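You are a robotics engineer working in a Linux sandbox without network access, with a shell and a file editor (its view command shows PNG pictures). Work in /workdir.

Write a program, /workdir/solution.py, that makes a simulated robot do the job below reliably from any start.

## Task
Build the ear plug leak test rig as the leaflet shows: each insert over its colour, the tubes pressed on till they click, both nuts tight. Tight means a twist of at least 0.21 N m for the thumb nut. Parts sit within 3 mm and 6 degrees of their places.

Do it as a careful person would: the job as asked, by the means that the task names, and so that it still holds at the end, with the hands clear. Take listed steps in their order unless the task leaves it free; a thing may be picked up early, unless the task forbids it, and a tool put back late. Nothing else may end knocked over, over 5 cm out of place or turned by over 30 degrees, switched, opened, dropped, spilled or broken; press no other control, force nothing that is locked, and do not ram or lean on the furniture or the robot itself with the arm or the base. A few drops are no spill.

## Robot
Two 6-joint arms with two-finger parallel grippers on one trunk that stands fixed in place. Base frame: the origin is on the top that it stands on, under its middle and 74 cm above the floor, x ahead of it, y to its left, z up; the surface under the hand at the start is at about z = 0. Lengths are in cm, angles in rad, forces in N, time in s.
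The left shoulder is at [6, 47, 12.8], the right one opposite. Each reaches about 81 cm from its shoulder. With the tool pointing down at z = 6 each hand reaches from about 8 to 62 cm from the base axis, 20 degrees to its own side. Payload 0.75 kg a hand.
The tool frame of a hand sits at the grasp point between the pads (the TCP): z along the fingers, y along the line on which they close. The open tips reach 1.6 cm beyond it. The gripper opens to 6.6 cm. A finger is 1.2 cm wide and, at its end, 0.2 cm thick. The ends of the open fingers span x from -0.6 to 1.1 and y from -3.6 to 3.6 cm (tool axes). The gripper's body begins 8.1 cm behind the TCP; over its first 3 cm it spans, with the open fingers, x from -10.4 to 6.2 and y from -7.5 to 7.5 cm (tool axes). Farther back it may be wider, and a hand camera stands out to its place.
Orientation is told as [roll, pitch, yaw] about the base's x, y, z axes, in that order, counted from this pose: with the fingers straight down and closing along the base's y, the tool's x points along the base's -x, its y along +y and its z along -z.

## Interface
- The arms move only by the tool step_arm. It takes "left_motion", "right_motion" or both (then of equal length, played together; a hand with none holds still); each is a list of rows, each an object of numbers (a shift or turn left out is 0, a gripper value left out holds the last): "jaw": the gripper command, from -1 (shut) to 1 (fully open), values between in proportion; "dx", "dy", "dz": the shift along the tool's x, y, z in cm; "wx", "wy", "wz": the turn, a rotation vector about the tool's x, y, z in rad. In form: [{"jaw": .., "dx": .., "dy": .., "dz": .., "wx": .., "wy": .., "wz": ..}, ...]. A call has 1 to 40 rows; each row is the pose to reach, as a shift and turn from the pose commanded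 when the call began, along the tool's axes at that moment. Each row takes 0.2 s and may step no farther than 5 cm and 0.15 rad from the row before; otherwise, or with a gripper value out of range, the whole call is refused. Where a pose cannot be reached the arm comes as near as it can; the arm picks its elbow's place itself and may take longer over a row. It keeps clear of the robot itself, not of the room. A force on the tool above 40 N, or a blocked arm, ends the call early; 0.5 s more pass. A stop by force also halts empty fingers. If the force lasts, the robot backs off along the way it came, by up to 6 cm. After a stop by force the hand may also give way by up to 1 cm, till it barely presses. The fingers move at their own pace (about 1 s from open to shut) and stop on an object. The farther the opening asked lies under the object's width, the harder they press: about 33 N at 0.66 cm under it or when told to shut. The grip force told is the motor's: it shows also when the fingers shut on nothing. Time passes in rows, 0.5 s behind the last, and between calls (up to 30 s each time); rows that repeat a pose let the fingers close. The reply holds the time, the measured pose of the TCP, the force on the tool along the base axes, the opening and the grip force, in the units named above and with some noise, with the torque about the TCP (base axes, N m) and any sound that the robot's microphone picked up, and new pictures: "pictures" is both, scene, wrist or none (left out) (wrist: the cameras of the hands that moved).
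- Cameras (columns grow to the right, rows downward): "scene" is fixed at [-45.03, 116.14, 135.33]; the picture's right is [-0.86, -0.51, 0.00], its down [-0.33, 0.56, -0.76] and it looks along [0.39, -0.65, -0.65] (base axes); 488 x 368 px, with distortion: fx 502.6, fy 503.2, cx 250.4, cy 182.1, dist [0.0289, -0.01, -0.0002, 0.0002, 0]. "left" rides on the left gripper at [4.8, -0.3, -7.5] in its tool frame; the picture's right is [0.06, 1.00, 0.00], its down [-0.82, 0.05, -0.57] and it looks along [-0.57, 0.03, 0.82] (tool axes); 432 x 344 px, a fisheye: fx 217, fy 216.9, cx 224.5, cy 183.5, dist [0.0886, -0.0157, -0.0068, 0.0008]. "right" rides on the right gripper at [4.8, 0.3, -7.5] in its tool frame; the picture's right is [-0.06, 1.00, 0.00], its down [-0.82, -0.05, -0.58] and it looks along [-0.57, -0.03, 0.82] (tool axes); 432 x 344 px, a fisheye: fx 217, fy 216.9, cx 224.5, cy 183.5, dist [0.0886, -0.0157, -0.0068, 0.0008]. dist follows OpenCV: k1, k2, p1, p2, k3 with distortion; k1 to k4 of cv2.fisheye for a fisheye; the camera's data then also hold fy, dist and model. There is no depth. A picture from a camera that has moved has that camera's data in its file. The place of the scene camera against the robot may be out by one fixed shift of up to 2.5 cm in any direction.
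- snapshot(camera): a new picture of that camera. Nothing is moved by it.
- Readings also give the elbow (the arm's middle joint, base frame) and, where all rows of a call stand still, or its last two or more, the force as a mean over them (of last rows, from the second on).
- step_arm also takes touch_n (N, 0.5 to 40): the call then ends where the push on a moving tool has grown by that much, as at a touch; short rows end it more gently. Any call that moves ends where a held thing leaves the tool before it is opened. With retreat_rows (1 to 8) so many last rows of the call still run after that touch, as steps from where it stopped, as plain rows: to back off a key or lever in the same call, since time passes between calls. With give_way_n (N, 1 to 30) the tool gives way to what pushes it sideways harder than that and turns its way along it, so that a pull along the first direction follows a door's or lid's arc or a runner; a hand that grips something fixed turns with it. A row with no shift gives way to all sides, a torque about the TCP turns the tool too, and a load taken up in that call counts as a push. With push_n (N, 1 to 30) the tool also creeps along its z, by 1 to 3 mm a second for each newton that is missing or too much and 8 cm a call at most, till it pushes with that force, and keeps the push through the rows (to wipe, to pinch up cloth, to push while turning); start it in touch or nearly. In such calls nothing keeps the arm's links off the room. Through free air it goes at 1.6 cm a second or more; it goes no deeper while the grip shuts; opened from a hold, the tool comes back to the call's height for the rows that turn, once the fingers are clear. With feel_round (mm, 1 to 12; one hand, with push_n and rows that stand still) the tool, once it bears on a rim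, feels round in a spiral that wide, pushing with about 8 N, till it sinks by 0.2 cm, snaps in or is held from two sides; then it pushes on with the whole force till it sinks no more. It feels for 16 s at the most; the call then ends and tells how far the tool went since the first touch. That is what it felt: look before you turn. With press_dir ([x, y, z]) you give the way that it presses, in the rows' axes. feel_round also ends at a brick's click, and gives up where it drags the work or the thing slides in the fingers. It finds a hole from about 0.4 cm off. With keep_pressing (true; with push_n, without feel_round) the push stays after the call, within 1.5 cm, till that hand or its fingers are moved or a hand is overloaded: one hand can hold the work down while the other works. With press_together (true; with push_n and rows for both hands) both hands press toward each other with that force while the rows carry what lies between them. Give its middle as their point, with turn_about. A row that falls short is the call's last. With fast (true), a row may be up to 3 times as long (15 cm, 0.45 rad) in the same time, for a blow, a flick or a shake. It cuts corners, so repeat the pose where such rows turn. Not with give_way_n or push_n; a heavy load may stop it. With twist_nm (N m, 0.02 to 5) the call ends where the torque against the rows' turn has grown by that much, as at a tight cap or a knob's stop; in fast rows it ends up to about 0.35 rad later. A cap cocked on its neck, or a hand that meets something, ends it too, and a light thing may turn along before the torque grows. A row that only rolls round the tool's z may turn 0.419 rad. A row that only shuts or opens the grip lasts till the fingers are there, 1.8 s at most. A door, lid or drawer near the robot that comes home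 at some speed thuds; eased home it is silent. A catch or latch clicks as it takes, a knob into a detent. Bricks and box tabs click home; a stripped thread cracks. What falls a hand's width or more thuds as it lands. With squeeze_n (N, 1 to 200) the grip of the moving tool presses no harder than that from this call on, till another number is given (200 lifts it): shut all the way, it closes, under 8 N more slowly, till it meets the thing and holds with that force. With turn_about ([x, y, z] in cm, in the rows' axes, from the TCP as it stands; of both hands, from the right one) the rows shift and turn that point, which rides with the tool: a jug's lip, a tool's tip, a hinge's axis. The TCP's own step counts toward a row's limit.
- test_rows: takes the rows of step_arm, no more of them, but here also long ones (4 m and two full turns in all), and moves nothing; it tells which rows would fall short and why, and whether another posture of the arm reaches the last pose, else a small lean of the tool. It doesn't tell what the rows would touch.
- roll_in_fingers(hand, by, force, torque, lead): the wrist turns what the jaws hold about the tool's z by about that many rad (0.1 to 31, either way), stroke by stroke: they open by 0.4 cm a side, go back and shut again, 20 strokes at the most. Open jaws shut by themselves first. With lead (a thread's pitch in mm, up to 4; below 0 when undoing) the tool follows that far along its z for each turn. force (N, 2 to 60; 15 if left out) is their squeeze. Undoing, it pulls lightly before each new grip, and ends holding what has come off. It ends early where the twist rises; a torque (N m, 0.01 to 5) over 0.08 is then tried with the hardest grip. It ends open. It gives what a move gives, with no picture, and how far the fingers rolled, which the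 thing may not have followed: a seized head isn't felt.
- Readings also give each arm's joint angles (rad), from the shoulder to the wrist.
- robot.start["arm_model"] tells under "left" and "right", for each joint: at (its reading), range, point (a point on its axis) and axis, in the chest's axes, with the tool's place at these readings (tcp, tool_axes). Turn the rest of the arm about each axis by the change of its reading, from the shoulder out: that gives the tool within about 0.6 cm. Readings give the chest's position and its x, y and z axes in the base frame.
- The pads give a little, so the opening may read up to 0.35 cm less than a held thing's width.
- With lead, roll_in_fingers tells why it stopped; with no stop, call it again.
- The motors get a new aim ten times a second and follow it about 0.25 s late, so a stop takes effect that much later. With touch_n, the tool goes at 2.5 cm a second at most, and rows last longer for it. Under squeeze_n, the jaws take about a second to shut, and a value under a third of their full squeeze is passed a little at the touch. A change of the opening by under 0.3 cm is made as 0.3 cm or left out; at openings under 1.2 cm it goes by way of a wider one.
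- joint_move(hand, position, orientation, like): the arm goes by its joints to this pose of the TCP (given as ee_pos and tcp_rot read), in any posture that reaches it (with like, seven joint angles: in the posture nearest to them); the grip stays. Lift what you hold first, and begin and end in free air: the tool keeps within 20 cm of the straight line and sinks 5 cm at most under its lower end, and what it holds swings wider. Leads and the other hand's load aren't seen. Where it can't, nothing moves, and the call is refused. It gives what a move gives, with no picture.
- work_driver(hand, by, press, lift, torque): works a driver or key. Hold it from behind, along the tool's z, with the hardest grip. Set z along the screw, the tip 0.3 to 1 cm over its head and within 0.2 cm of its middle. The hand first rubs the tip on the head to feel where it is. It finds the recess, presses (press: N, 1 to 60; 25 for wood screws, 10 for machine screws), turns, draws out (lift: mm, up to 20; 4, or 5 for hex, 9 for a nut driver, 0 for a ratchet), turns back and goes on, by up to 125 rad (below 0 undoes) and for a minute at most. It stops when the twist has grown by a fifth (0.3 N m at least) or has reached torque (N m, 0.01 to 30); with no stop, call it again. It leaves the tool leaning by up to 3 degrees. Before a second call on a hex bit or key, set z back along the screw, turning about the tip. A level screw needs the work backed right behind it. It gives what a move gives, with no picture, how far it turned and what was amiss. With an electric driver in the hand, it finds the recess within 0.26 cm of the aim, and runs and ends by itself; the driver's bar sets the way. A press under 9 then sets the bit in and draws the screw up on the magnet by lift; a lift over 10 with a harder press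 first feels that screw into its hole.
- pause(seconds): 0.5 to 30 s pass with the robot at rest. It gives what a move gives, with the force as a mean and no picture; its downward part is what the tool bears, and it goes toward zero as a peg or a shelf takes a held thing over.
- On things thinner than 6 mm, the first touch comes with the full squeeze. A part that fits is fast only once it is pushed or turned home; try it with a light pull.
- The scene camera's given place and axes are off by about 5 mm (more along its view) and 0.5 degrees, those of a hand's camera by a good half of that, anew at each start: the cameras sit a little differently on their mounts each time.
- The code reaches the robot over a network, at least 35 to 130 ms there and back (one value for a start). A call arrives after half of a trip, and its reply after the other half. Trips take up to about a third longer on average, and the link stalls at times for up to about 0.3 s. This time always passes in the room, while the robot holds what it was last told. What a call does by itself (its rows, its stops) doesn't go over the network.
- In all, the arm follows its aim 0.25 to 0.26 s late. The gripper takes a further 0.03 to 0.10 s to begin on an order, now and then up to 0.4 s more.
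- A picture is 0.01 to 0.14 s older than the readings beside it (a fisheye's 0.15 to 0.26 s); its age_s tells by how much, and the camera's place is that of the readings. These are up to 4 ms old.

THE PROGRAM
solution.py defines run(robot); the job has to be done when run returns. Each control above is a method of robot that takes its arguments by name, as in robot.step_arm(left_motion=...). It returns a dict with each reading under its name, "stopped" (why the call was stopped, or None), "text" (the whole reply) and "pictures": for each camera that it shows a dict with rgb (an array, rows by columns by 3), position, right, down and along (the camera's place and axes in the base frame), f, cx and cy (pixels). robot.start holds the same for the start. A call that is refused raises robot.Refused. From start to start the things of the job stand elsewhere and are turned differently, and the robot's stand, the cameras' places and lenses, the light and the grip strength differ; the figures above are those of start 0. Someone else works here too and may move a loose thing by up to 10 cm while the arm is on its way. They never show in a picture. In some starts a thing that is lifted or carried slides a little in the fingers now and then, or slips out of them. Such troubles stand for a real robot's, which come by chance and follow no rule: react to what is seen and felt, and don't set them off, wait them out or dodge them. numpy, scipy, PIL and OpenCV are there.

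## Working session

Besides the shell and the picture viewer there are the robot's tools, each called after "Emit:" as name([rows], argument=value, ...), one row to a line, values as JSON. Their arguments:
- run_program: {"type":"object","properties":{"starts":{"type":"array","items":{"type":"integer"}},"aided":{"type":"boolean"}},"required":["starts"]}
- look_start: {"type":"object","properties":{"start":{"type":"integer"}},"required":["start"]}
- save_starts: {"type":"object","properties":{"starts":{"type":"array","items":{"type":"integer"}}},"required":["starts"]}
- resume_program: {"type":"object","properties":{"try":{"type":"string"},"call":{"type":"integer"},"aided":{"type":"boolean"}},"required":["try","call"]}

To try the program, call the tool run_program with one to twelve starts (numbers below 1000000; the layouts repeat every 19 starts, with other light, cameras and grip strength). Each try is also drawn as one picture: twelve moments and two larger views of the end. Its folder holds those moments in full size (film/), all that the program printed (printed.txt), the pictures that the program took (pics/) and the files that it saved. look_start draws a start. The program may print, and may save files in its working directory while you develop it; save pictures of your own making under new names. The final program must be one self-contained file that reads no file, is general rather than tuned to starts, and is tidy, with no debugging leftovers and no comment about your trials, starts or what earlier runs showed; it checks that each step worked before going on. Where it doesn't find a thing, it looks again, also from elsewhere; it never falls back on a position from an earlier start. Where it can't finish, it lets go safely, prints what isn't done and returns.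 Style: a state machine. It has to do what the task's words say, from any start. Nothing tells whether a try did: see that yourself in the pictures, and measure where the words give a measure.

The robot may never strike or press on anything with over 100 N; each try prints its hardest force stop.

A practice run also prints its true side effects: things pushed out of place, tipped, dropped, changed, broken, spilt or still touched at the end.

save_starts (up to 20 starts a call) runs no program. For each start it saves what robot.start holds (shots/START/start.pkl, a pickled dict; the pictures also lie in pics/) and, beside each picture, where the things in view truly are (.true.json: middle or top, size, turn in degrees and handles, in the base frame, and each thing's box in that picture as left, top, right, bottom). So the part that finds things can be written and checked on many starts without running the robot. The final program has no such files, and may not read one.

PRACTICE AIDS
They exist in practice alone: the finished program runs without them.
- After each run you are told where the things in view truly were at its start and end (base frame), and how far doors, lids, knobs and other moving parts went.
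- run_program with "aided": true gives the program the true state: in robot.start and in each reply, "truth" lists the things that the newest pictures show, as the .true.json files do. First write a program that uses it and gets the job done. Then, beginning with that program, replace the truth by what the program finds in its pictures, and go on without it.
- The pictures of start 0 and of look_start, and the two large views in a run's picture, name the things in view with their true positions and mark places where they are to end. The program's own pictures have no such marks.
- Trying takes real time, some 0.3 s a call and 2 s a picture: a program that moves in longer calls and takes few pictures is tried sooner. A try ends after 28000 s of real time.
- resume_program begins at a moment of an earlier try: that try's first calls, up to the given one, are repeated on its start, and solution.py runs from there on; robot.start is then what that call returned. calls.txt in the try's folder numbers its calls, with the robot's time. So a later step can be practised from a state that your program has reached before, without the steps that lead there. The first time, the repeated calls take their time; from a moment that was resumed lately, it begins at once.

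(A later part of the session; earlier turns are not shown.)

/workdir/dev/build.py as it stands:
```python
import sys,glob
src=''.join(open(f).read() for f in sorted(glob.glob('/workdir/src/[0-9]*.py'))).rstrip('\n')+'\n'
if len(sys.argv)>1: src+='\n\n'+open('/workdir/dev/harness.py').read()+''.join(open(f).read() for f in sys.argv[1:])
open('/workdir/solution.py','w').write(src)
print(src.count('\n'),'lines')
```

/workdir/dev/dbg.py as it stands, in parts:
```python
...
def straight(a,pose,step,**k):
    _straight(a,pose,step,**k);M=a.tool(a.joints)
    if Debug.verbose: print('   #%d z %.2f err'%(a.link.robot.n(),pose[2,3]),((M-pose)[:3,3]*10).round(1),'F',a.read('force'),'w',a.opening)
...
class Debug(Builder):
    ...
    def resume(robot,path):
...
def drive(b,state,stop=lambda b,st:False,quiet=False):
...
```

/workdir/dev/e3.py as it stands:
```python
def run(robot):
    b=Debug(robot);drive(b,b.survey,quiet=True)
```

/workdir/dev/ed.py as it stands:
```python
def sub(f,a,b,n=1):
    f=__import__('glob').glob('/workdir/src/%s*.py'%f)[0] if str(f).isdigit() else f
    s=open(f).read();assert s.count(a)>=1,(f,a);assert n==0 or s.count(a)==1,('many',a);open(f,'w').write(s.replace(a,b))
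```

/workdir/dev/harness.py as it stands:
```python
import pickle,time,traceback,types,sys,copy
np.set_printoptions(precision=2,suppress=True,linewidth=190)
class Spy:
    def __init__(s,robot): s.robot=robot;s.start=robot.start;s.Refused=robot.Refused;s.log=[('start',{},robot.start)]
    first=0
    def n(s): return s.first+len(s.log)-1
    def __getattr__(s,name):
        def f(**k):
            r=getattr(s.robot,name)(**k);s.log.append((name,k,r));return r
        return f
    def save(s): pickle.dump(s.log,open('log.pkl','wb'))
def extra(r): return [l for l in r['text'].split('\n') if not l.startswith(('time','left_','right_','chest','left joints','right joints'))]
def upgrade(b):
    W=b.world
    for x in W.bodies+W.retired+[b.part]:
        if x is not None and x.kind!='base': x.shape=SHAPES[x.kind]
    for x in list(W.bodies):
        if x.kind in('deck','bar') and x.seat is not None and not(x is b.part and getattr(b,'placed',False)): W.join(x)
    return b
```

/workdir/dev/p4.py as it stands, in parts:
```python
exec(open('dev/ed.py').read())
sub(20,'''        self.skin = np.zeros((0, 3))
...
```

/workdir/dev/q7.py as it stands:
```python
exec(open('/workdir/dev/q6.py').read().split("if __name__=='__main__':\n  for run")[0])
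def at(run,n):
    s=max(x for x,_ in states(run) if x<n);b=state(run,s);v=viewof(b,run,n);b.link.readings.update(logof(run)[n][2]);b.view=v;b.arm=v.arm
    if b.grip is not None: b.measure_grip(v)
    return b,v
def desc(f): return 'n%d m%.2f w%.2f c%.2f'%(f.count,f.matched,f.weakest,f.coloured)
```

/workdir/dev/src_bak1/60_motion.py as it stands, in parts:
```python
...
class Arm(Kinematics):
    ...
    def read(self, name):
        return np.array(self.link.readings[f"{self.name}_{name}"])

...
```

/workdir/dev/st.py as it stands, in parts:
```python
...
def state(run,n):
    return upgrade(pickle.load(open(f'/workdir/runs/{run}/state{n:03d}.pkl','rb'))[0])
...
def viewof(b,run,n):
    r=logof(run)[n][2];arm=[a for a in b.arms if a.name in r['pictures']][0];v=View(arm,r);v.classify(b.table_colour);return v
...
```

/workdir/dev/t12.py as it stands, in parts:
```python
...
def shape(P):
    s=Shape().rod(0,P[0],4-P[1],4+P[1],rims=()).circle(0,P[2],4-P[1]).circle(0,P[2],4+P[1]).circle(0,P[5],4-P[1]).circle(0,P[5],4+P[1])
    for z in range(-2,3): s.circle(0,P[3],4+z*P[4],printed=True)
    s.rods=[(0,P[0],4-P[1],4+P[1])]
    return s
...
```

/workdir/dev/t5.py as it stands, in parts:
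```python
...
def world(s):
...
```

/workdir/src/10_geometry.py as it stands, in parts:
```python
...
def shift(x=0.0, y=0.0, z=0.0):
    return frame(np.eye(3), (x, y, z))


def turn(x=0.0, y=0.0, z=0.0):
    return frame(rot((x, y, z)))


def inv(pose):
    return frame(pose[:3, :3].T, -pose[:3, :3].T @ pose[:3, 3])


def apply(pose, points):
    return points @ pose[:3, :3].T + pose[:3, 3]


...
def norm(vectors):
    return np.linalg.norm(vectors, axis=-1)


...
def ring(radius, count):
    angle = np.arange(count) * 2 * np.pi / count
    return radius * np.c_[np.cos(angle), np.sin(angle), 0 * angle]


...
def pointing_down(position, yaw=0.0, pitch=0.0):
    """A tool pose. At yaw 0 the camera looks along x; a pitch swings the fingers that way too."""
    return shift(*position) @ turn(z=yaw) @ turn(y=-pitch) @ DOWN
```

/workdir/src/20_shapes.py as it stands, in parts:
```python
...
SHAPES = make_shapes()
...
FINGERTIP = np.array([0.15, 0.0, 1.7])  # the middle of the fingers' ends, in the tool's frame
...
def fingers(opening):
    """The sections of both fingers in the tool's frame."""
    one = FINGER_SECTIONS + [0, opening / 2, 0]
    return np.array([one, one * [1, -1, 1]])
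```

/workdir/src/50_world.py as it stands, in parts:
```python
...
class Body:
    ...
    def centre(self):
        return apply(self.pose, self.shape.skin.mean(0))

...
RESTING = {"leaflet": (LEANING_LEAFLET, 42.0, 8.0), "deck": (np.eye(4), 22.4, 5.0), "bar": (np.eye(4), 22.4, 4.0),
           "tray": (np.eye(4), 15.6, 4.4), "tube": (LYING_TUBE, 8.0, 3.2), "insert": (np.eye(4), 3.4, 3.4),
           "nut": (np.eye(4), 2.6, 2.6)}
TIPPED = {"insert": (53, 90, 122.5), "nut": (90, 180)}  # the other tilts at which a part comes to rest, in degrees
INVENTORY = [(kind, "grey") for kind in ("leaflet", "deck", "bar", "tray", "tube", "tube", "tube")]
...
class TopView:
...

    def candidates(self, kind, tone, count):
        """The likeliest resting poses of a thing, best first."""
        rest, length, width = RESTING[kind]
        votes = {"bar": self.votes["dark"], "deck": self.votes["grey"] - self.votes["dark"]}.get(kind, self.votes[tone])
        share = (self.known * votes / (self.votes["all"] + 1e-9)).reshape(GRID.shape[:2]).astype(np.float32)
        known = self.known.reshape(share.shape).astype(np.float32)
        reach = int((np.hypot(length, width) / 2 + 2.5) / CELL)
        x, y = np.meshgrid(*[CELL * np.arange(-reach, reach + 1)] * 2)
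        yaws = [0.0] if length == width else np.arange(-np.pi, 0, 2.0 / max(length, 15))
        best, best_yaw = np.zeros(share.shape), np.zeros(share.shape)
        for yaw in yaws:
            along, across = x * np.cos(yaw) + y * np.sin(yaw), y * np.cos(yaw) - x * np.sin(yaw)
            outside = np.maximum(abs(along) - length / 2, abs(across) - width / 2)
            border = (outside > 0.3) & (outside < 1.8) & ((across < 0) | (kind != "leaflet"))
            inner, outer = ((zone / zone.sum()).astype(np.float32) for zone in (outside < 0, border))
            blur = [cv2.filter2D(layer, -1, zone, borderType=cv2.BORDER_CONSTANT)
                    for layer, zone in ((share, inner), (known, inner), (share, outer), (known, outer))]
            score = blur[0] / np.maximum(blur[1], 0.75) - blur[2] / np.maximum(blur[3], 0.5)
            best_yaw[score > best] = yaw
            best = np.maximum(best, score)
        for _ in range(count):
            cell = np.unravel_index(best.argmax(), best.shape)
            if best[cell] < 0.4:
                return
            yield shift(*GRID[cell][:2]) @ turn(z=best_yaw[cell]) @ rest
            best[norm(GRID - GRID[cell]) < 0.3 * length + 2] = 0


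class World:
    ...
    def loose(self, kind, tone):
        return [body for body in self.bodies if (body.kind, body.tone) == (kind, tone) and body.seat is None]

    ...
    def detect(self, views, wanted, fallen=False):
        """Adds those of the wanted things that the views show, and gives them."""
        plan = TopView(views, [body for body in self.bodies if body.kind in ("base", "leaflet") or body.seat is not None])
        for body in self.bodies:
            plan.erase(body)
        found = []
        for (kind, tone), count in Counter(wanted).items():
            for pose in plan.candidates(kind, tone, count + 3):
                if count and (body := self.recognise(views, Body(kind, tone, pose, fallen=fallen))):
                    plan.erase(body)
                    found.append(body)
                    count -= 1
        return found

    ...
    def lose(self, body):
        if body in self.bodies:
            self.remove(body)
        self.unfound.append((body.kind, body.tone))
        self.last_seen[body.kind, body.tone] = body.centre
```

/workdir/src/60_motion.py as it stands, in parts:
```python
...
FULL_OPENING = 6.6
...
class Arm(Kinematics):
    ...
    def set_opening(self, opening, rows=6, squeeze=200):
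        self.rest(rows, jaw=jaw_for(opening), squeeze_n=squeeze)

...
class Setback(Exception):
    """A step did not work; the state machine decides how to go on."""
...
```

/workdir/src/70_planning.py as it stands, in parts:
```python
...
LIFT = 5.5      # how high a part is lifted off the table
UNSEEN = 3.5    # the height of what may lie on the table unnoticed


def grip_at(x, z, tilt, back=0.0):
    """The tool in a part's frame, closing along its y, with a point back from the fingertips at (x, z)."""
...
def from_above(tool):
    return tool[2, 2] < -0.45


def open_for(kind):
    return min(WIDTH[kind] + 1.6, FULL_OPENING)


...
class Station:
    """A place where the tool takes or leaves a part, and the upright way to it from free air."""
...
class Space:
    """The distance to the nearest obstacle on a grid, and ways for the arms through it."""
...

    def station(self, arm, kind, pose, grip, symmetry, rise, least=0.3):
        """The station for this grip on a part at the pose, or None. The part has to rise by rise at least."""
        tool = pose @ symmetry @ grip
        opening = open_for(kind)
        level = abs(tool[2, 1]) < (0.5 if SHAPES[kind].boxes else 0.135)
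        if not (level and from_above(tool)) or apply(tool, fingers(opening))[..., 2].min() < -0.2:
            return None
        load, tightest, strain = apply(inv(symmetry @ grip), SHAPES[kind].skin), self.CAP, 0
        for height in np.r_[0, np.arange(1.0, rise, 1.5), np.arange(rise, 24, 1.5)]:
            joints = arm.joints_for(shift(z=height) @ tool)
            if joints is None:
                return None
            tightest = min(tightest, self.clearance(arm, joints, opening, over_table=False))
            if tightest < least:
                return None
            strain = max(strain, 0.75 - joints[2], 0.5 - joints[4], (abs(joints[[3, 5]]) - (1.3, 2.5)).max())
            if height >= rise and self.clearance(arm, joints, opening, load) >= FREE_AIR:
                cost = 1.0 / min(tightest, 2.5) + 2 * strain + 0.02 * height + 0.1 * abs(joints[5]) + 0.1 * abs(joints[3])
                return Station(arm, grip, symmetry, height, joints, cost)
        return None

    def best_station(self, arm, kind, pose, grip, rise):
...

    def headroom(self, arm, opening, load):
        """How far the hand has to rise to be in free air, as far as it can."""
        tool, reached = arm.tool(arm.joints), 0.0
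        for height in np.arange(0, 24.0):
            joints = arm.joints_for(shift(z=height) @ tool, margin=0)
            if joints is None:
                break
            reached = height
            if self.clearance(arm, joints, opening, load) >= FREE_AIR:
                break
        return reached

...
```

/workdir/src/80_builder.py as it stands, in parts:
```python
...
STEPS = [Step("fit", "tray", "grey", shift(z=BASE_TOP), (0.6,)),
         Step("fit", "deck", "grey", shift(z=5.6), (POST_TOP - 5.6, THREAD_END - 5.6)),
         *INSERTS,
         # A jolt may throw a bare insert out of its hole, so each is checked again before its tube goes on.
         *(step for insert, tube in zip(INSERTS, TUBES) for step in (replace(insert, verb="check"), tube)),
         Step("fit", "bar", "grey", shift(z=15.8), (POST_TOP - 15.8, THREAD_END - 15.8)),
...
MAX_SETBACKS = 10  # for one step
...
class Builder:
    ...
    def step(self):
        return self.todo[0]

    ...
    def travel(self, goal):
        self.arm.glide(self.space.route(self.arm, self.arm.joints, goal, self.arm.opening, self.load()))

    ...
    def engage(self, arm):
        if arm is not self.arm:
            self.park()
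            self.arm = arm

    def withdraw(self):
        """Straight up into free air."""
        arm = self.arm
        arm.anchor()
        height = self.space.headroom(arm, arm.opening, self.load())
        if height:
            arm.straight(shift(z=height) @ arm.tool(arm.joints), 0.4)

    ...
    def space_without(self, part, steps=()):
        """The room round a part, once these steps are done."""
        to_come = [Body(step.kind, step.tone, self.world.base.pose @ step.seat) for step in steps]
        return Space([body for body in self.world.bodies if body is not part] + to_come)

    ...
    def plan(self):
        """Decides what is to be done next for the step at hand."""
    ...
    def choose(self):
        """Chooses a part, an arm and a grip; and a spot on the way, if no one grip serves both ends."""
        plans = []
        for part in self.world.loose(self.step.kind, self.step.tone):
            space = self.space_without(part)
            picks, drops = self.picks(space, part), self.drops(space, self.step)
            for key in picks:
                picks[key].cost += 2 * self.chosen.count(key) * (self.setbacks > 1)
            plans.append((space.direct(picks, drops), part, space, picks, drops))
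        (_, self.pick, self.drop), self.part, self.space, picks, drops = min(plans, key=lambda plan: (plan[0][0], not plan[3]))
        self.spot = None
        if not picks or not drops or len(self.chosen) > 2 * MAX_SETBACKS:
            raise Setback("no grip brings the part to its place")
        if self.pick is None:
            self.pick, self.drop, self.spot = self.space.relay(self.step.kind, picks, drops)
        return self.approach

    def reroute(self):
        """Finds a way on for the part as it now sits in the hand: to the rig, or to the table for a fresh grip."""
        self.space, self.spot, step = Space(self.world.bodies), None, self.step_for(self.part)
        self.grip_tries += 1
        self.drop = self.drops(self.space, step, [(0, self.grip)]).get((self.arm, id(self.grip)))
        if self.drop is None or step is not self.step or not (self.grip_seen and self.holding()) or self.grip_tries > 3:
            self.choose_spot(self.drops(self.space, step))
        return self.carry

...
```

View /workdir/dev/m.png

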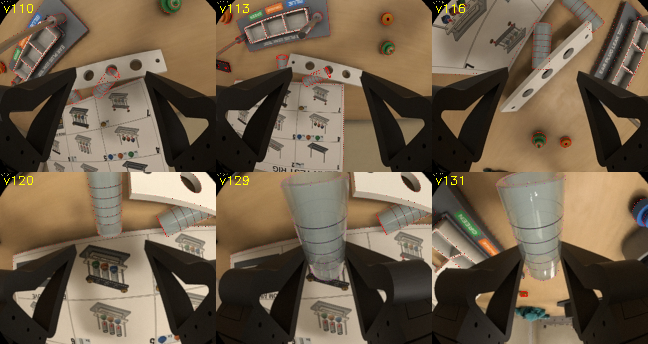

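```bash
cd /workdir && sed -n 253,275p runs/059_start83/log.txt | cut -c1-140; sed -n 44,62p runs/059_start76/log.txt | cut -c1-160; sed -n 1,200p src/40_vision.py | grep -n -E "def |class " ; sed -n '/^class Fit/,/^class Fitter/p' src/40_vision.py | head -60
```

```text
SETBACK Setback (fit the bar at x = 0.0): DROP at [ 20. -13.  19.] rig [ 9. -8.]
#525 t1359/1388 recover fit the bar at x = 0.0
   #532 look Bln
#532 t1370/1397 plan fit the bar at x = 0.0
#532 t1370/1397 search fit the bar at x = 0.0
   #535 look Bl
   #538 look Bln
   recognise bar [-8.4  8.8  0.6] {0: 0} None
   recognise bar [ 11.2 -38.4   0.6] {0: 0} None
   #541 look Bln
   recognise bar [-7.6  8.4  0.6] {0: 0} None
   recognise bar [  5.6 -40.4   0.6] {0: 0} None
   recognise bar [ 13.6 -44.    0.6] {0: 0} None
   #544 look Bln
   recognise bar [-7.6  8.4  0.6] {0: 0} None
   recognise bar [  5.6 -40.4   0.6] {0: 0} None
   recognise bar [ 13.6 -44.    0.6] {0: 0} None
   #548 look n
   #551 look Bl
   #554 look B
   recognise bar [ -3.6 -49.2   0.6] {0: 51} None
   recognise bar [ 12.  -42.4   0.6] {0: 0} None
   recognise bar [  0.8 -41.6   0.6] {0: 0} None
   recognise deck [47.2 20.8  0.5] {0: 0} None
   recognise deck [43.6  3.2  0.5] {0: 0} None
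   #101 look Bltn
   recognise deck [45.2 12.   0.5] {0: 0} None
   recognise deck [47.2 20.8  0.5] {0: 0} None
   recognise deck [43.6  3.2  0.5] {0: 0} None
   #104 look Btiinn
   recognise deck [45.2 12.   0.5] {0: 0} None
   recognise deck [47.2 20.8  0.5] {0: 0} None
   recognise deck [43.6  3.2  0.5] {0: 0} None
   #107 look Bi
   recognise deck [44.99 11.5   1.68] {30: 115} (array([44.99, 11.5 ,  1.68]), 'tilt 30', 1)
   #110 look Bltii
   #113 look Bltiin
   #116 look Blttin
   recognise deck [44.67 11.54  2.33] {53: 335} (array([44.67, 11.54,  2.33]), 'tilt 53', 3)
#116 t371/422 plan fit the deck at x = 0.0
#116 t371/422 look_ahead fit the deck at x = 0.0
    right [45.26 -1.87  1.55] cost 3.5 0.6 tilt 68 h 5.5 5.5 [ 20. -12.]
10:class View:
13:    def __init__(self, arm, reply):
31:    def camera(self):
34:    def project(self, points):
41:    def pick(self, layer, pixels):
45:    def clear_of_fingers(self):
56:    def between_fingers(self):
62:    def classify(self, table_colour):
74:    def find_edges(self, pixels, normals, printed, reach):
91:    def ridge_maps(self):
101:class Edges(NamedTuple):
112:class Fit:
123:    def plausible(self):
127:    def good(self):
131:    def sure(self):
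135:    def beats(self, other):
138:    def merit(self):
142:class Fitter:
147:    def __init__(self, view, shape, tone, guess, axes, sigma, blockers=()):
151:    def in_sight(self, points):
158:    def edges(self, pose):
171:    def surface(self, pose):
177:    def refine(self, pose, reaches=(4, 3, 2, 2)):
class Fit:
    """A thing's pose in a camera's frame, with what the edges say about it (twists in the thing's frame)."""
    pose: np.ndarray
    information: np.ndarray = None
    target: np.ndarray = None
    count: int = 0       # edge points in sight
    matched: float = 0   # the share of them that lies on an edge
    weakest: float = 0   # that share for the edges of the worst direction or end
    coloured: float = 0  # the share of the surface in sight that has the thing's colour
    whole: bool = False  # both ends are in sight

    def plausible(self):
        """Enough for a thing that is expected just there."""
        return self.count >= 20 and self.matched > 0.45 and self.weakest > 0.33

    def good(self):
        crisp = self.count >= 45 and self.matched > 0.72 and self.weakest > 0.5
        return self.plausible() and self.matched > 0.55 and (self.coloured > 0.5 or crisp)

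    def sure(self):
        """Enough to move the whole rig by."""
        return self.good() and self.count > 80 and self.matched > 0.7

    def beats(self, other):
        return self.good() and (self.matched > other.matched + 0.1 or not other.plausible())

    def merit(self):
        return self.count * self.matched * self.good()


class Fitter:
```

```bash
cd /workdir && python - <<'E'
exec(open('dev/ed.py').read())
# planning
sub(70,'''UNSEEN = 3.5    # the height of what may lie on the table unnoticed
''','''UNSEEN = 3.5    # the height of what may lie on the table unnoticed
SHOVE = 6.0     # how far a part is pushed that no grip reaches
POKER = 0.4     # the opening of the fingers for that
''')
sub(70,'''    def station(self, arm, kind, pose, grip, symmetry, rise, least=0.3):
        """The station for this grip on a part at the pose, or None. The part has to rise by rise at least."""
        tool = pose @ symmetry @ grip
        opening = open_for(kind)
        level = abs(tool[2, 1]) < (0.5 if SHAPES[kind].boxes else 0.135)
        if not (level and from_above(tool)) or apply(tool, fingers(opening))[..., 2].min() < -0.2:
            return None
        load, tightest, strain = apply(inv(symmetry @ grip), SHAPES[kind].skin), self.CAP, 0
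        for height''','''    def way_up(self, arm, tool, opening, load=None, rise=LIFT, least=0.3):
        """The upright way from the tool's pose into free air, rise high at least: (height, joints, cost), or None."""
        tightest, strain = self.CAP, 0
        for height''')
sub(70,'''                return Station(arm, grip, symmetry, height, joints, cost)
        return None
''','''                return height, joints, cost
        return None

    def station(self, arm, kind, pose, grip, symmetry, rise, least=0.3):
        """The station for this grip on a part at the pose, or None."""
        tool, opening = pose @ symmetry @ grip, open_for(kind)
        level = abs(tool[2, 1]) < (0.5 if SHAPES[kind].boxes else 0.135)
        if not (level and from_above(tool)) or apply(tool, fingers(opening))[..., 2].min() < -0.2:
            return None
        way = self.way_up(arm, tool, opening, apply(inv(symmetry @ grip), SHAPES[kind].skin), rise, least)
        return way and Station(arm, grip, symmetry, *way)
''')
sub(70,'''    def headroom(self, arm, opening, load):''','''    def shove(self, arms, part, with_part):
        """How to push a part into the open, or over if it stands on edge: (arm, joints above the start, start, shift)."""
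        skin, ways = apply(part.pose, part.shape.skin), []
        middle = np.r_[part.centre[:2], 0.6 * skin[:, 2].max()]
        for way in ring(1.0, 16):
            room = self.gap(skin + np.outer(np.arange(SHOVE), way)[:, None]).min(1)
            behind = ((middle - skin[abs(np.cross(skin - middle, way)[:, 2]) < 1.2]) @ way).max()
            if room.min() > min(room[0], 0.5) - 0.15:
                strain = min(norm(arm.shoulder - middle - SHOVE * way) for arm in arms)
                ways.append((0.3 * behind + 0.1 * strain - min(room[-1], 4), way, middle - behind * way))
        for _, way, touch in sorted(ways, key=lambda option: option[0]):
            options = []
            for arm, yaw, pitch, gap in itertools.product(arms, np.arange(12) * np.pi / 6, (-0.5, 0, 0.5), (1.3, 2.8)):
                start = pointing_down(touch - gap * way, yaw, pitch) @ shift(*-FINGERTIP)
                if (down := with_part.way_up(arm, start, POKER)) and all(
                        self.way_up(arm, shift(*way * far) @ start, POKER) for far in (2, 4, SHOVE + gap - 1)):
                    options.append((down[2], arm, down[1], start, way * (SHOVE + gap - 1)))
            if options:
                return min(options, key=lambda option: option[0])[1:]
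        raise Setback("the part lies out of reach")

    def headroom(self, arm, opening, load):''')
# builder
sub(80,'''        height = self.space.headroom(arm, arm.opening, self.load())''','''        height = self.space.headroom(arm, FULL_OPENING if self.grip is None else arm.opening, self.load())''')
sub(80,'''        if not picks or not drops or len(self.chosen) > 2 * MAX_SETBACKS:
            raise Setback("no grip brings the part to its place")
''','''        if not drops or len(self.chosen) > 2 * MAX_SETBACKS:
            raise Setback("no grip brings the part to its place")
        if not picks:
            return self.dislodge
''')
sub(80,'''    def reroute(self):''','''    def dislodge(self):
        """Pushes a part that no grip reaches with the fingertips; it is then looked for anew."""
        part, others, self.space = self.part, self.space, Space(self.world.bodies)
        arm, top, start, way = others.shove(self.arms, part, self.space)
        self.chosen.append((arm, None))
        self.engage(arm)
        self.arm.set_opening(POKER)
        self.travel(top)
        arm.straight(start, 0.5)
        part.pose, self.space = shift(*way) @ part.pose, others
        self.world.lose(part)
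        for share in (1, 0.8):
            arm.straight(shift(*share * way) @ start, 0.25)
        return self.recover

    def reroute(self):''')
# world
sub(50,'''TIPPED = {''','''# The same for things that have fallen so that they stand on edge or on end.
UPENDED = {"deck": (shift(y=0.5, z=2.5) @ turn(x=np.pi / 2), 22.4, 2.4), "tube": (np.eye(4), 3.4, 3.4),
           "bar": (shift(y=0.6, z=2.0) @ turn(x=np.pi / 2), 22.4, 2.2)}
TIPPED = {''')
sub(50,'''    def candidates(self, kind, tone, count):
        """The likeliest resting poses of a thing, best first."""
        rest, length, width = RESTING[kind]
''','''    def candidates(self, kind, tone, count, rest, length, width):
        """The likeliest poses of a thing that rests in the given way, best first."""
''')
sub(50,'''            for pose in plan.candidates(kind, tone, count + 3):
''','''            ways = [RESTING[kind]] + ([UPENDED[kind]] if fallen and kind in UPENDED else [])
            for pose in itertools.chain(*(plan.candidates(kind, tone, count + 3, *way) for way in ways)):
''')
E
sed -n 1,97p src/10_geometry.py | grep -n -A6 -E "def pointing_down|def ring"
cat > dev/q14.py <<'E'
exec(open('/workdir/dev/q7.py').read())
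for run,n in (('059_start76',144),('059_start77',222),('059_start81',528)):
    b=state(run,n)
    for p in b.world.loose(b.step.kind,b.step.tone):
        t=time.time()
        try:
            a,top,st,way=b.space_without(p).shove(b.arms,p,Space(b.world.bodies));print(run,p.centre.round(1),a.name,apply(st,FINGERTIP).round(1),st[:3,2].round(2),way.round(1),'%.1fs'%(time.time()-t))
        except Setback as e: print(run,e,time.time()-t)
run='059_start83';b=state(run,532);V=[viewof(b,run,n) for n in (535,538,541)];t=time.time()
print([(x.kind,x.centre,x.pose[:3,2]) for x in b.world.detect(V,[('bar','grey')],fallen=True)],time.time()-t)
E
python dev/build.py dev/dbg.py dev/e3.py; python dev/q14.py
```

```text
85:def ring(radius, count):
86-    angle = np.arange(count) * 2 * np.pi / count
87-    return radius * np.c_[np.cos(angle), np.sin(angle), 0 * angle]
88-
89-
90-DOWN = turn(y=np.pi)
91-
--
93:def pointing_down(position, yaw=0.0, pitch=0.0):
94-    """A tool pose. At yaw 0 the camera looks along x; a pitch swings the fingers that way too."""
95-    return shift(*position) @ turn(z=yaw) @ turn(y=-pitch) @ DOWN
96-
97-
2263 lines
059_start76 [44.7 11.6  2.4] right [44.7 -2.6  2.8] [ 0.    0.48 -0.88] [0.  7.8 0. ] 2.4s
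059_start77 [7.1 1.6 1.5] left [ 5.1 -3.3  2.3] [-0.42  0.24 -0.88] [3.  7.2 0. ] 2.2s
059_start81 [ 34.8 -10.7   1.2] right [32.2 -8.1  2.2] [-0.42  0.24 -0.88] [ 4.5 -4.5  0. ] 1.9s
   recognise bar [-7.6  8.4  0.6] {0: 0} None
   recognise bar [  6.  -40.4   0.6] {0: 0} None
   recognise bar [ 14.  -44.4   0.6] {0: 0} None
   recognise bar [ 19.78 -13.25   1.9 ] {89: 147} (array([ 19.78, -13.25,   1.9 ]), 'tilt 89', 2)
[('bar', array([ 19.78, -13.25,   1.9 ]), array([-0.96, -0.29,  0.01]))] 4.491623163223267
```

```bash
cd /workdir && cat > dev/x13.py <<'E'
def run(robot):
    t=robot.start['time'];_,run,n=min((abs(t-a),r,n) for a,r,n in ((454,76,144),(652,77,222),(1463,81,528),(1370,83,532)))
    b,st=Debug.resume(robot,'/workdir/runs/059_start%d/state%03d.pkl'%(run,n));b.todo=STEPS[len(STEPS)-len(b.todo)-3:];step=b.step;b.setbacks=1
    print(step,st.__name__);drive(b,b.recover,lambda b,st:b.step is not step,quiet=True)
E
python dev/build.py dev/dbg.py dev/x13.py
```

```text
2265 lines
```

Emit:
resume_program(try="059_start76", call=144)

```text
start 76: the program ran to its end; ended at 778 s after 97 calls; force stops 0; side effects: none; picture: runs/067_start76/film.png
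truly, at the start (base frame, cm): leak rig base middle [32.3, -1.0, 9.5], turned -80.0 degrees; drip tray middle [17.8, 3.5, 1.3], turned -78.0 degrees; deck plate middle [35.0, 16.0, 0.5], turned 0.0 degrees; canal insert middle [6.1, -7.5, 2.2], turned -169.0 degrees; canal insert middle [27.0, -17.4, 2.2], turned -14.0 degrees; canal insert middle [36.4, 26.8, 2.2], turned -58.0 degrees; clamp bar middle [41.6, -35.2, 0.6], turned 74.0 degrees; water tube middle [45.5, 7.4, 1.5], turned 37.0 degrees; water tube middle [45.1, -2.0, 1.5], turned -97.0 degrees; water tube middle [17.5, -37.2, 1.5], turned 165.0 degrees; thumb nut middle [29.2, 24.5, 0.8], turned 117.0 degrees; thumb nut middle [12.8, 17.3, 0.8], turned -146.0 degrees; teal swim shirt middle [33.3, 62.0, 3.0], its own corners (two of the hem, then the upper outer ends) [[25.6, 64.1, 0.2], [32.2, 59.1, 0.5], [32.1, 53.4, 0.1], [27.8, 70.9, 0.1]], the middle of its top edge [43.2, 59.5, 0.9], 18% lying open
truly, at the end (base frame, cm): leak rig base middle [32.3, -1.0, 9.5], turned -80.0 degrees; drip tray middle [32.3, -1.1, 2.9], turned -80.0 degrees; deck plate middle [32.3, -0.9, 6.1], turned 100.0 degrees; canal insert middle [6.1, -7.5, 2.2], turned -169.0 degrees; canal insert middle [27.0, -17.4, 2.2], turned -14.0 degrees; canal insert middle [36.4, 26.8, 2.2], turned -58.0 degrees; clamp bar middle [41.6, -35.2, 0.6], turned 74.0 degrees; water tube middle [49.0, 8.4, 1.5], turned 7.0 degrees; water tube middle [19.9, -8.1, 1.5], turned 0.0 degrees; water tube middle [17.5, -37.2, 1.5], turned 165.0 degrees; thumb nut middle [12.8, 17.3, 0.8], turned -146.0 degrees; leak rig leaflet middle [60.4, -4.0, 13.3], turned -90.0 degrees
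fit the deck at x = 0.0 recover
left 15 real 291 s
```

Emit:
resume_program(try="059_start77", call=222)

```text
start 77: the program ran to its end; ended at 918 s after 85 calls; force stops 0; side effects: none; picture: runs/068_start77/film.png
truly, at the start (base frame, cm): leak rig base middle [36.8, -4.9, 9.5], turned -91.0 degrees; drip tray middle [18.8, -11.3, 1.3], turned -71.0 degrees; deck plate middle [40.7, 20.8, 0.5], turned 86.0 degrees; canal insert middle [18.7, 4.0, 2.2], turned 42.0 degrees; canal insert middle [45.1, -39.1, 2.2], turned 29.0 degrees; canal insert middle [27.9, 12.5, 2.2], turned 75.0 degrees; clamp bar middle [23.8, -28.0, 0.6], turned -22.0 degrees; water tube middle [21.2, -42.0, 1.5], turned 3.0 degrees; water tube middle [43.9, -23.6, 1.5], turned -32.0 degrees; water tube middle [33.4, -45.3, 1.5], turned -111.0 degrees; thumb nut middle [45.8, -8.2, 0.8], turned -51.0 degrees; thumb nut middle [18.8, 19.7, 0.8], turned 36.0 degrees; teal swim shirt middle [33.3, 57.0, 3.0], its own corners (two of the hem, then the upper outer ends) [[25.6, 59.1, 0.2], [32.2, 54.1, 0.5], [32.1, 48.4, 0.1], [27.8, 65.9, 0.1]], the middle of its top edge [43.2, 54.5, 0.9], 18% lying open
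truly, at the end (base frame, cm): leak rig base middle [36.7, -3.8, 9.5], turned -91.0 degrees; drip tray middle [36.9, -3.7, 2.9], turned -91.0 degrees; deck plate middle [36.7, -3.7, 6.1], turned 89.0 degrees; canal insert middle [36.8, 1.5, 7.8], turned 122.0 degrees; canal insert middle [45.1, -39.1, 2.2], turned 29.0 degrees; canal insert middle [27.9, 12.5, 2.2], turned 75.0 degrees; clamp bar middle [23.8, -28.0, 0.6], turned -22.0 degrees; water tube middle [21.2, -42.0, 1.5], turned 3.0 degrees; water tube middle [43.9, -23.6, 1.5], turned -32.0 degrees; water tube middle [33.4, -45.3, 1.5], turned -111.0 degrees; thumb nut middle [15.9, -6.2, 0.8], turned -142.0 degrees; thumb nut middle [18.8, 19.7, 0.8], turned 36.0 degrees; leak rig leaflet middle [60.4, -9.0, 13.3], turned -90.0 degrees; teal swim shirt middle [33.3, 57.0, 3.0], its own corners (two of the hem, then the upper outer ends) [[25.6, 59.1, 0.2], [32.2, 54.1, 0.5], [32.1, 48.4, 0.1], [27.8, 65.9, 0.1]], the middle of its top edge [43.2, 54.5, 0.9], 18% lying open
fit the blue insert at x = -5.2 recover
left 14 real 268 s
```

Emit:
resume_program(try="059_start81", call=528)

```text
start 81: the program ran to its end; ended at 1695 s after 101 calls; force stops 0; side effects: none; picture: runs/069_start81/film.png
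truly, at the start (base frame, cm): leak rig base middle [27.7, -1.4, 9.5], turned 89.0 degrees; drip tray middle [18.3, -0.3, 1.3], turned -89.0 degrees; deck plate middle [15.1, 32.0, 0.5], turned -167.0 degrees; canal insert middle [26.6, -40.6, 2.2], turned 175.0 degrees; canal insert middle [21.7, -28.0, 2.2], turned 11.0 degrees; canal insert middle [40.1, 20.8, 2.2], turned -159.0 degrees; clamp bar middle [10.6, -18.7, 0.6], turned -170.0 degrees; water tube middle [35.5, -37.1, 1.5], turned -20.0 degrees; water tube middle [38.1, 0.2, 1.5], turned -72.0 degrees; water tube middle [38.8, -10.1, 1.5], turned -62.0 degrees; thumb nut middle [7.8, -6.0, 0.8], turned 151.0 degrees; thumb nut middle [22.9, 18.0, 0.8], turned 97.0 degrees; leak rig leaflet middle [55.2, -8.4, 13.3], turned -90.0 degrees
truly, at the end (base frame, cm): leak rig base middle [27.7, -1.4, 9.5], turned 89.0 degrees; drip tray middle [27.7, -1.3, 2.9], turned -91.0 degrees; deck plate middle [27.7, -1.4, 6.1], turned 89.0 degrees; canal insert middle [27.6, -6.6, 7.8], turned -148.0 degrees; canal insert middle [27.7, -1.4, 7.8], turned 72.0 degrees; canal insert middle [27.8, 3.8, 7.8], turned 145.0 degrees; clamp bar middle [10.6, -18.7, 0.6], turned -170.0 degrees; water tube middle [27.8, 3.8, 11.8], turned -167.0 degrees; water tube middle [27.6, -6.6, 11.8], turned -34.0 degrees; water tube middle [27.7, -1.4, 11.8], turned -62.0 degrees; thumb nut middle [7.8, -6.0, 0.8], turned 151.0 degrees; thumb nut middle [22.9, 18.0, 0.8], turned 97.0 degrees; leak rig leaflet middle [55.2, -8.4, 13.3], turned -90.0 degrees
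fit the tube at x = 5.2 recover
left 6 real 249 s
```

Emit:
resume_program(try="059_start83", call=532)

```text
start 83: the program ran to its end; ended at 1572 s after 70 calls; force stops 0; side effects: none; picture: runs/070_start83/film.png
truly, at the start (base frame, cm): leak rig base middle [28.0, -4.0, 9.5], turned -90.0 degrees; drip tray middle [17.9, -11.7, 1.3], turned -88.0 degrees; deck plate middle [30.4, 34.3, 0.5], turned -21.0 degrees; canal insert middle [33.4, -20.3, 2.2], turned 55.0 degrees; canal insert middle [38.4, -6.2, 2.2], turned 108.0 degrees; canal insert middle [16.6, 9.1, 2.2], turned -113.0 degrees; clamp bar middle [28.8, -36.4, 0.6], turned -66.0 degrees; water tube middle [7.7, -17.5, 1.5], turned -54.0 degrees; water tube middle [10.3, -30.9, 1.5], turned -164.0 degrees; water tube middle [37.6, 3.9, 1.5], turned 150.0 degrees; thumb nut middle [9.0, 0.5, 0.8], turned 174.0 degrees; thumb nut middle [31.7, 22.4, 0.8], turned -148.0 degrees; teal swim shirt middle [28.3, 62.0, 3.0], its own corners (two of the hem, then the upper outer ends) [[20.6, 64.1, 0.2], [27.2, 59.1, 0.5], [27.1, 53.4, 0.1], [22.8, 70.9, 0.1]], the middle of its top edge [38.1, 59.5, 0.9], 18% lying open; leak rig leaflet middle [54.1, -5.1, 13.3], turned -95.0 degrees
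truly, at the end (base frame, cm): leak rig base middle [28.0, -4.0, 9.5], turned -90.0 degrees; drip tray middle [28.1, -4.1, 2.9], turned -90.0 degrees; deck plate middle [28.0, -4.0, 6.1], turned -90.0 degrees; canal insert middle [28.0, 1.2, 7.8], turned 67.0 degrees; canal insert middle [28.0, -4.0, 7.8], turned 112.0 degrees; canal insert middle [28.0, -9.2, 7.8], turned -136.0 degrees; clamp bar middle [27.9, -4.0, 16.4], turned -90.0 degrees; water tube middle [28.0, 1.2, 11.8], turned 30.0 degrees; water tube middle [28.0, -4.0, 11.8], turned -119.0 degrees; water tube middle [28.0, -9.2, 11.8], turned -57.0 degrees; thumb nut middle [9.0, 0.5, 0.8], turned 174.0 degrees; thumb nut middle [31.7, 22.4, 0.8], turned -148.0 degrees; leak rig leaflet middle [54.1, -5.1, 13.3], turned -95.0 degrees; teal swim shirt middle [28.3, 62.0, 3.0], its own corners (two of the hem, then the upper outer ends) [[20.6, 64.1, 0.2], [27.2, 59.1, 0.5], [27.1, 53.4, 0.1], [22.8, 70.9, 0.1]], the middle of its top edge [38.1, 59.5, 0.9], 18% lying open
fit the bar at x = 0.0 search
left 5 real 189 s
```

```bash
cd /workdir && python dev/build.py dev/dbg.py dev/e3.py && df -h /workdir | tail -1
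```

```text
2263 lines
/dev/vda        252G   21G   61G  26% /
```

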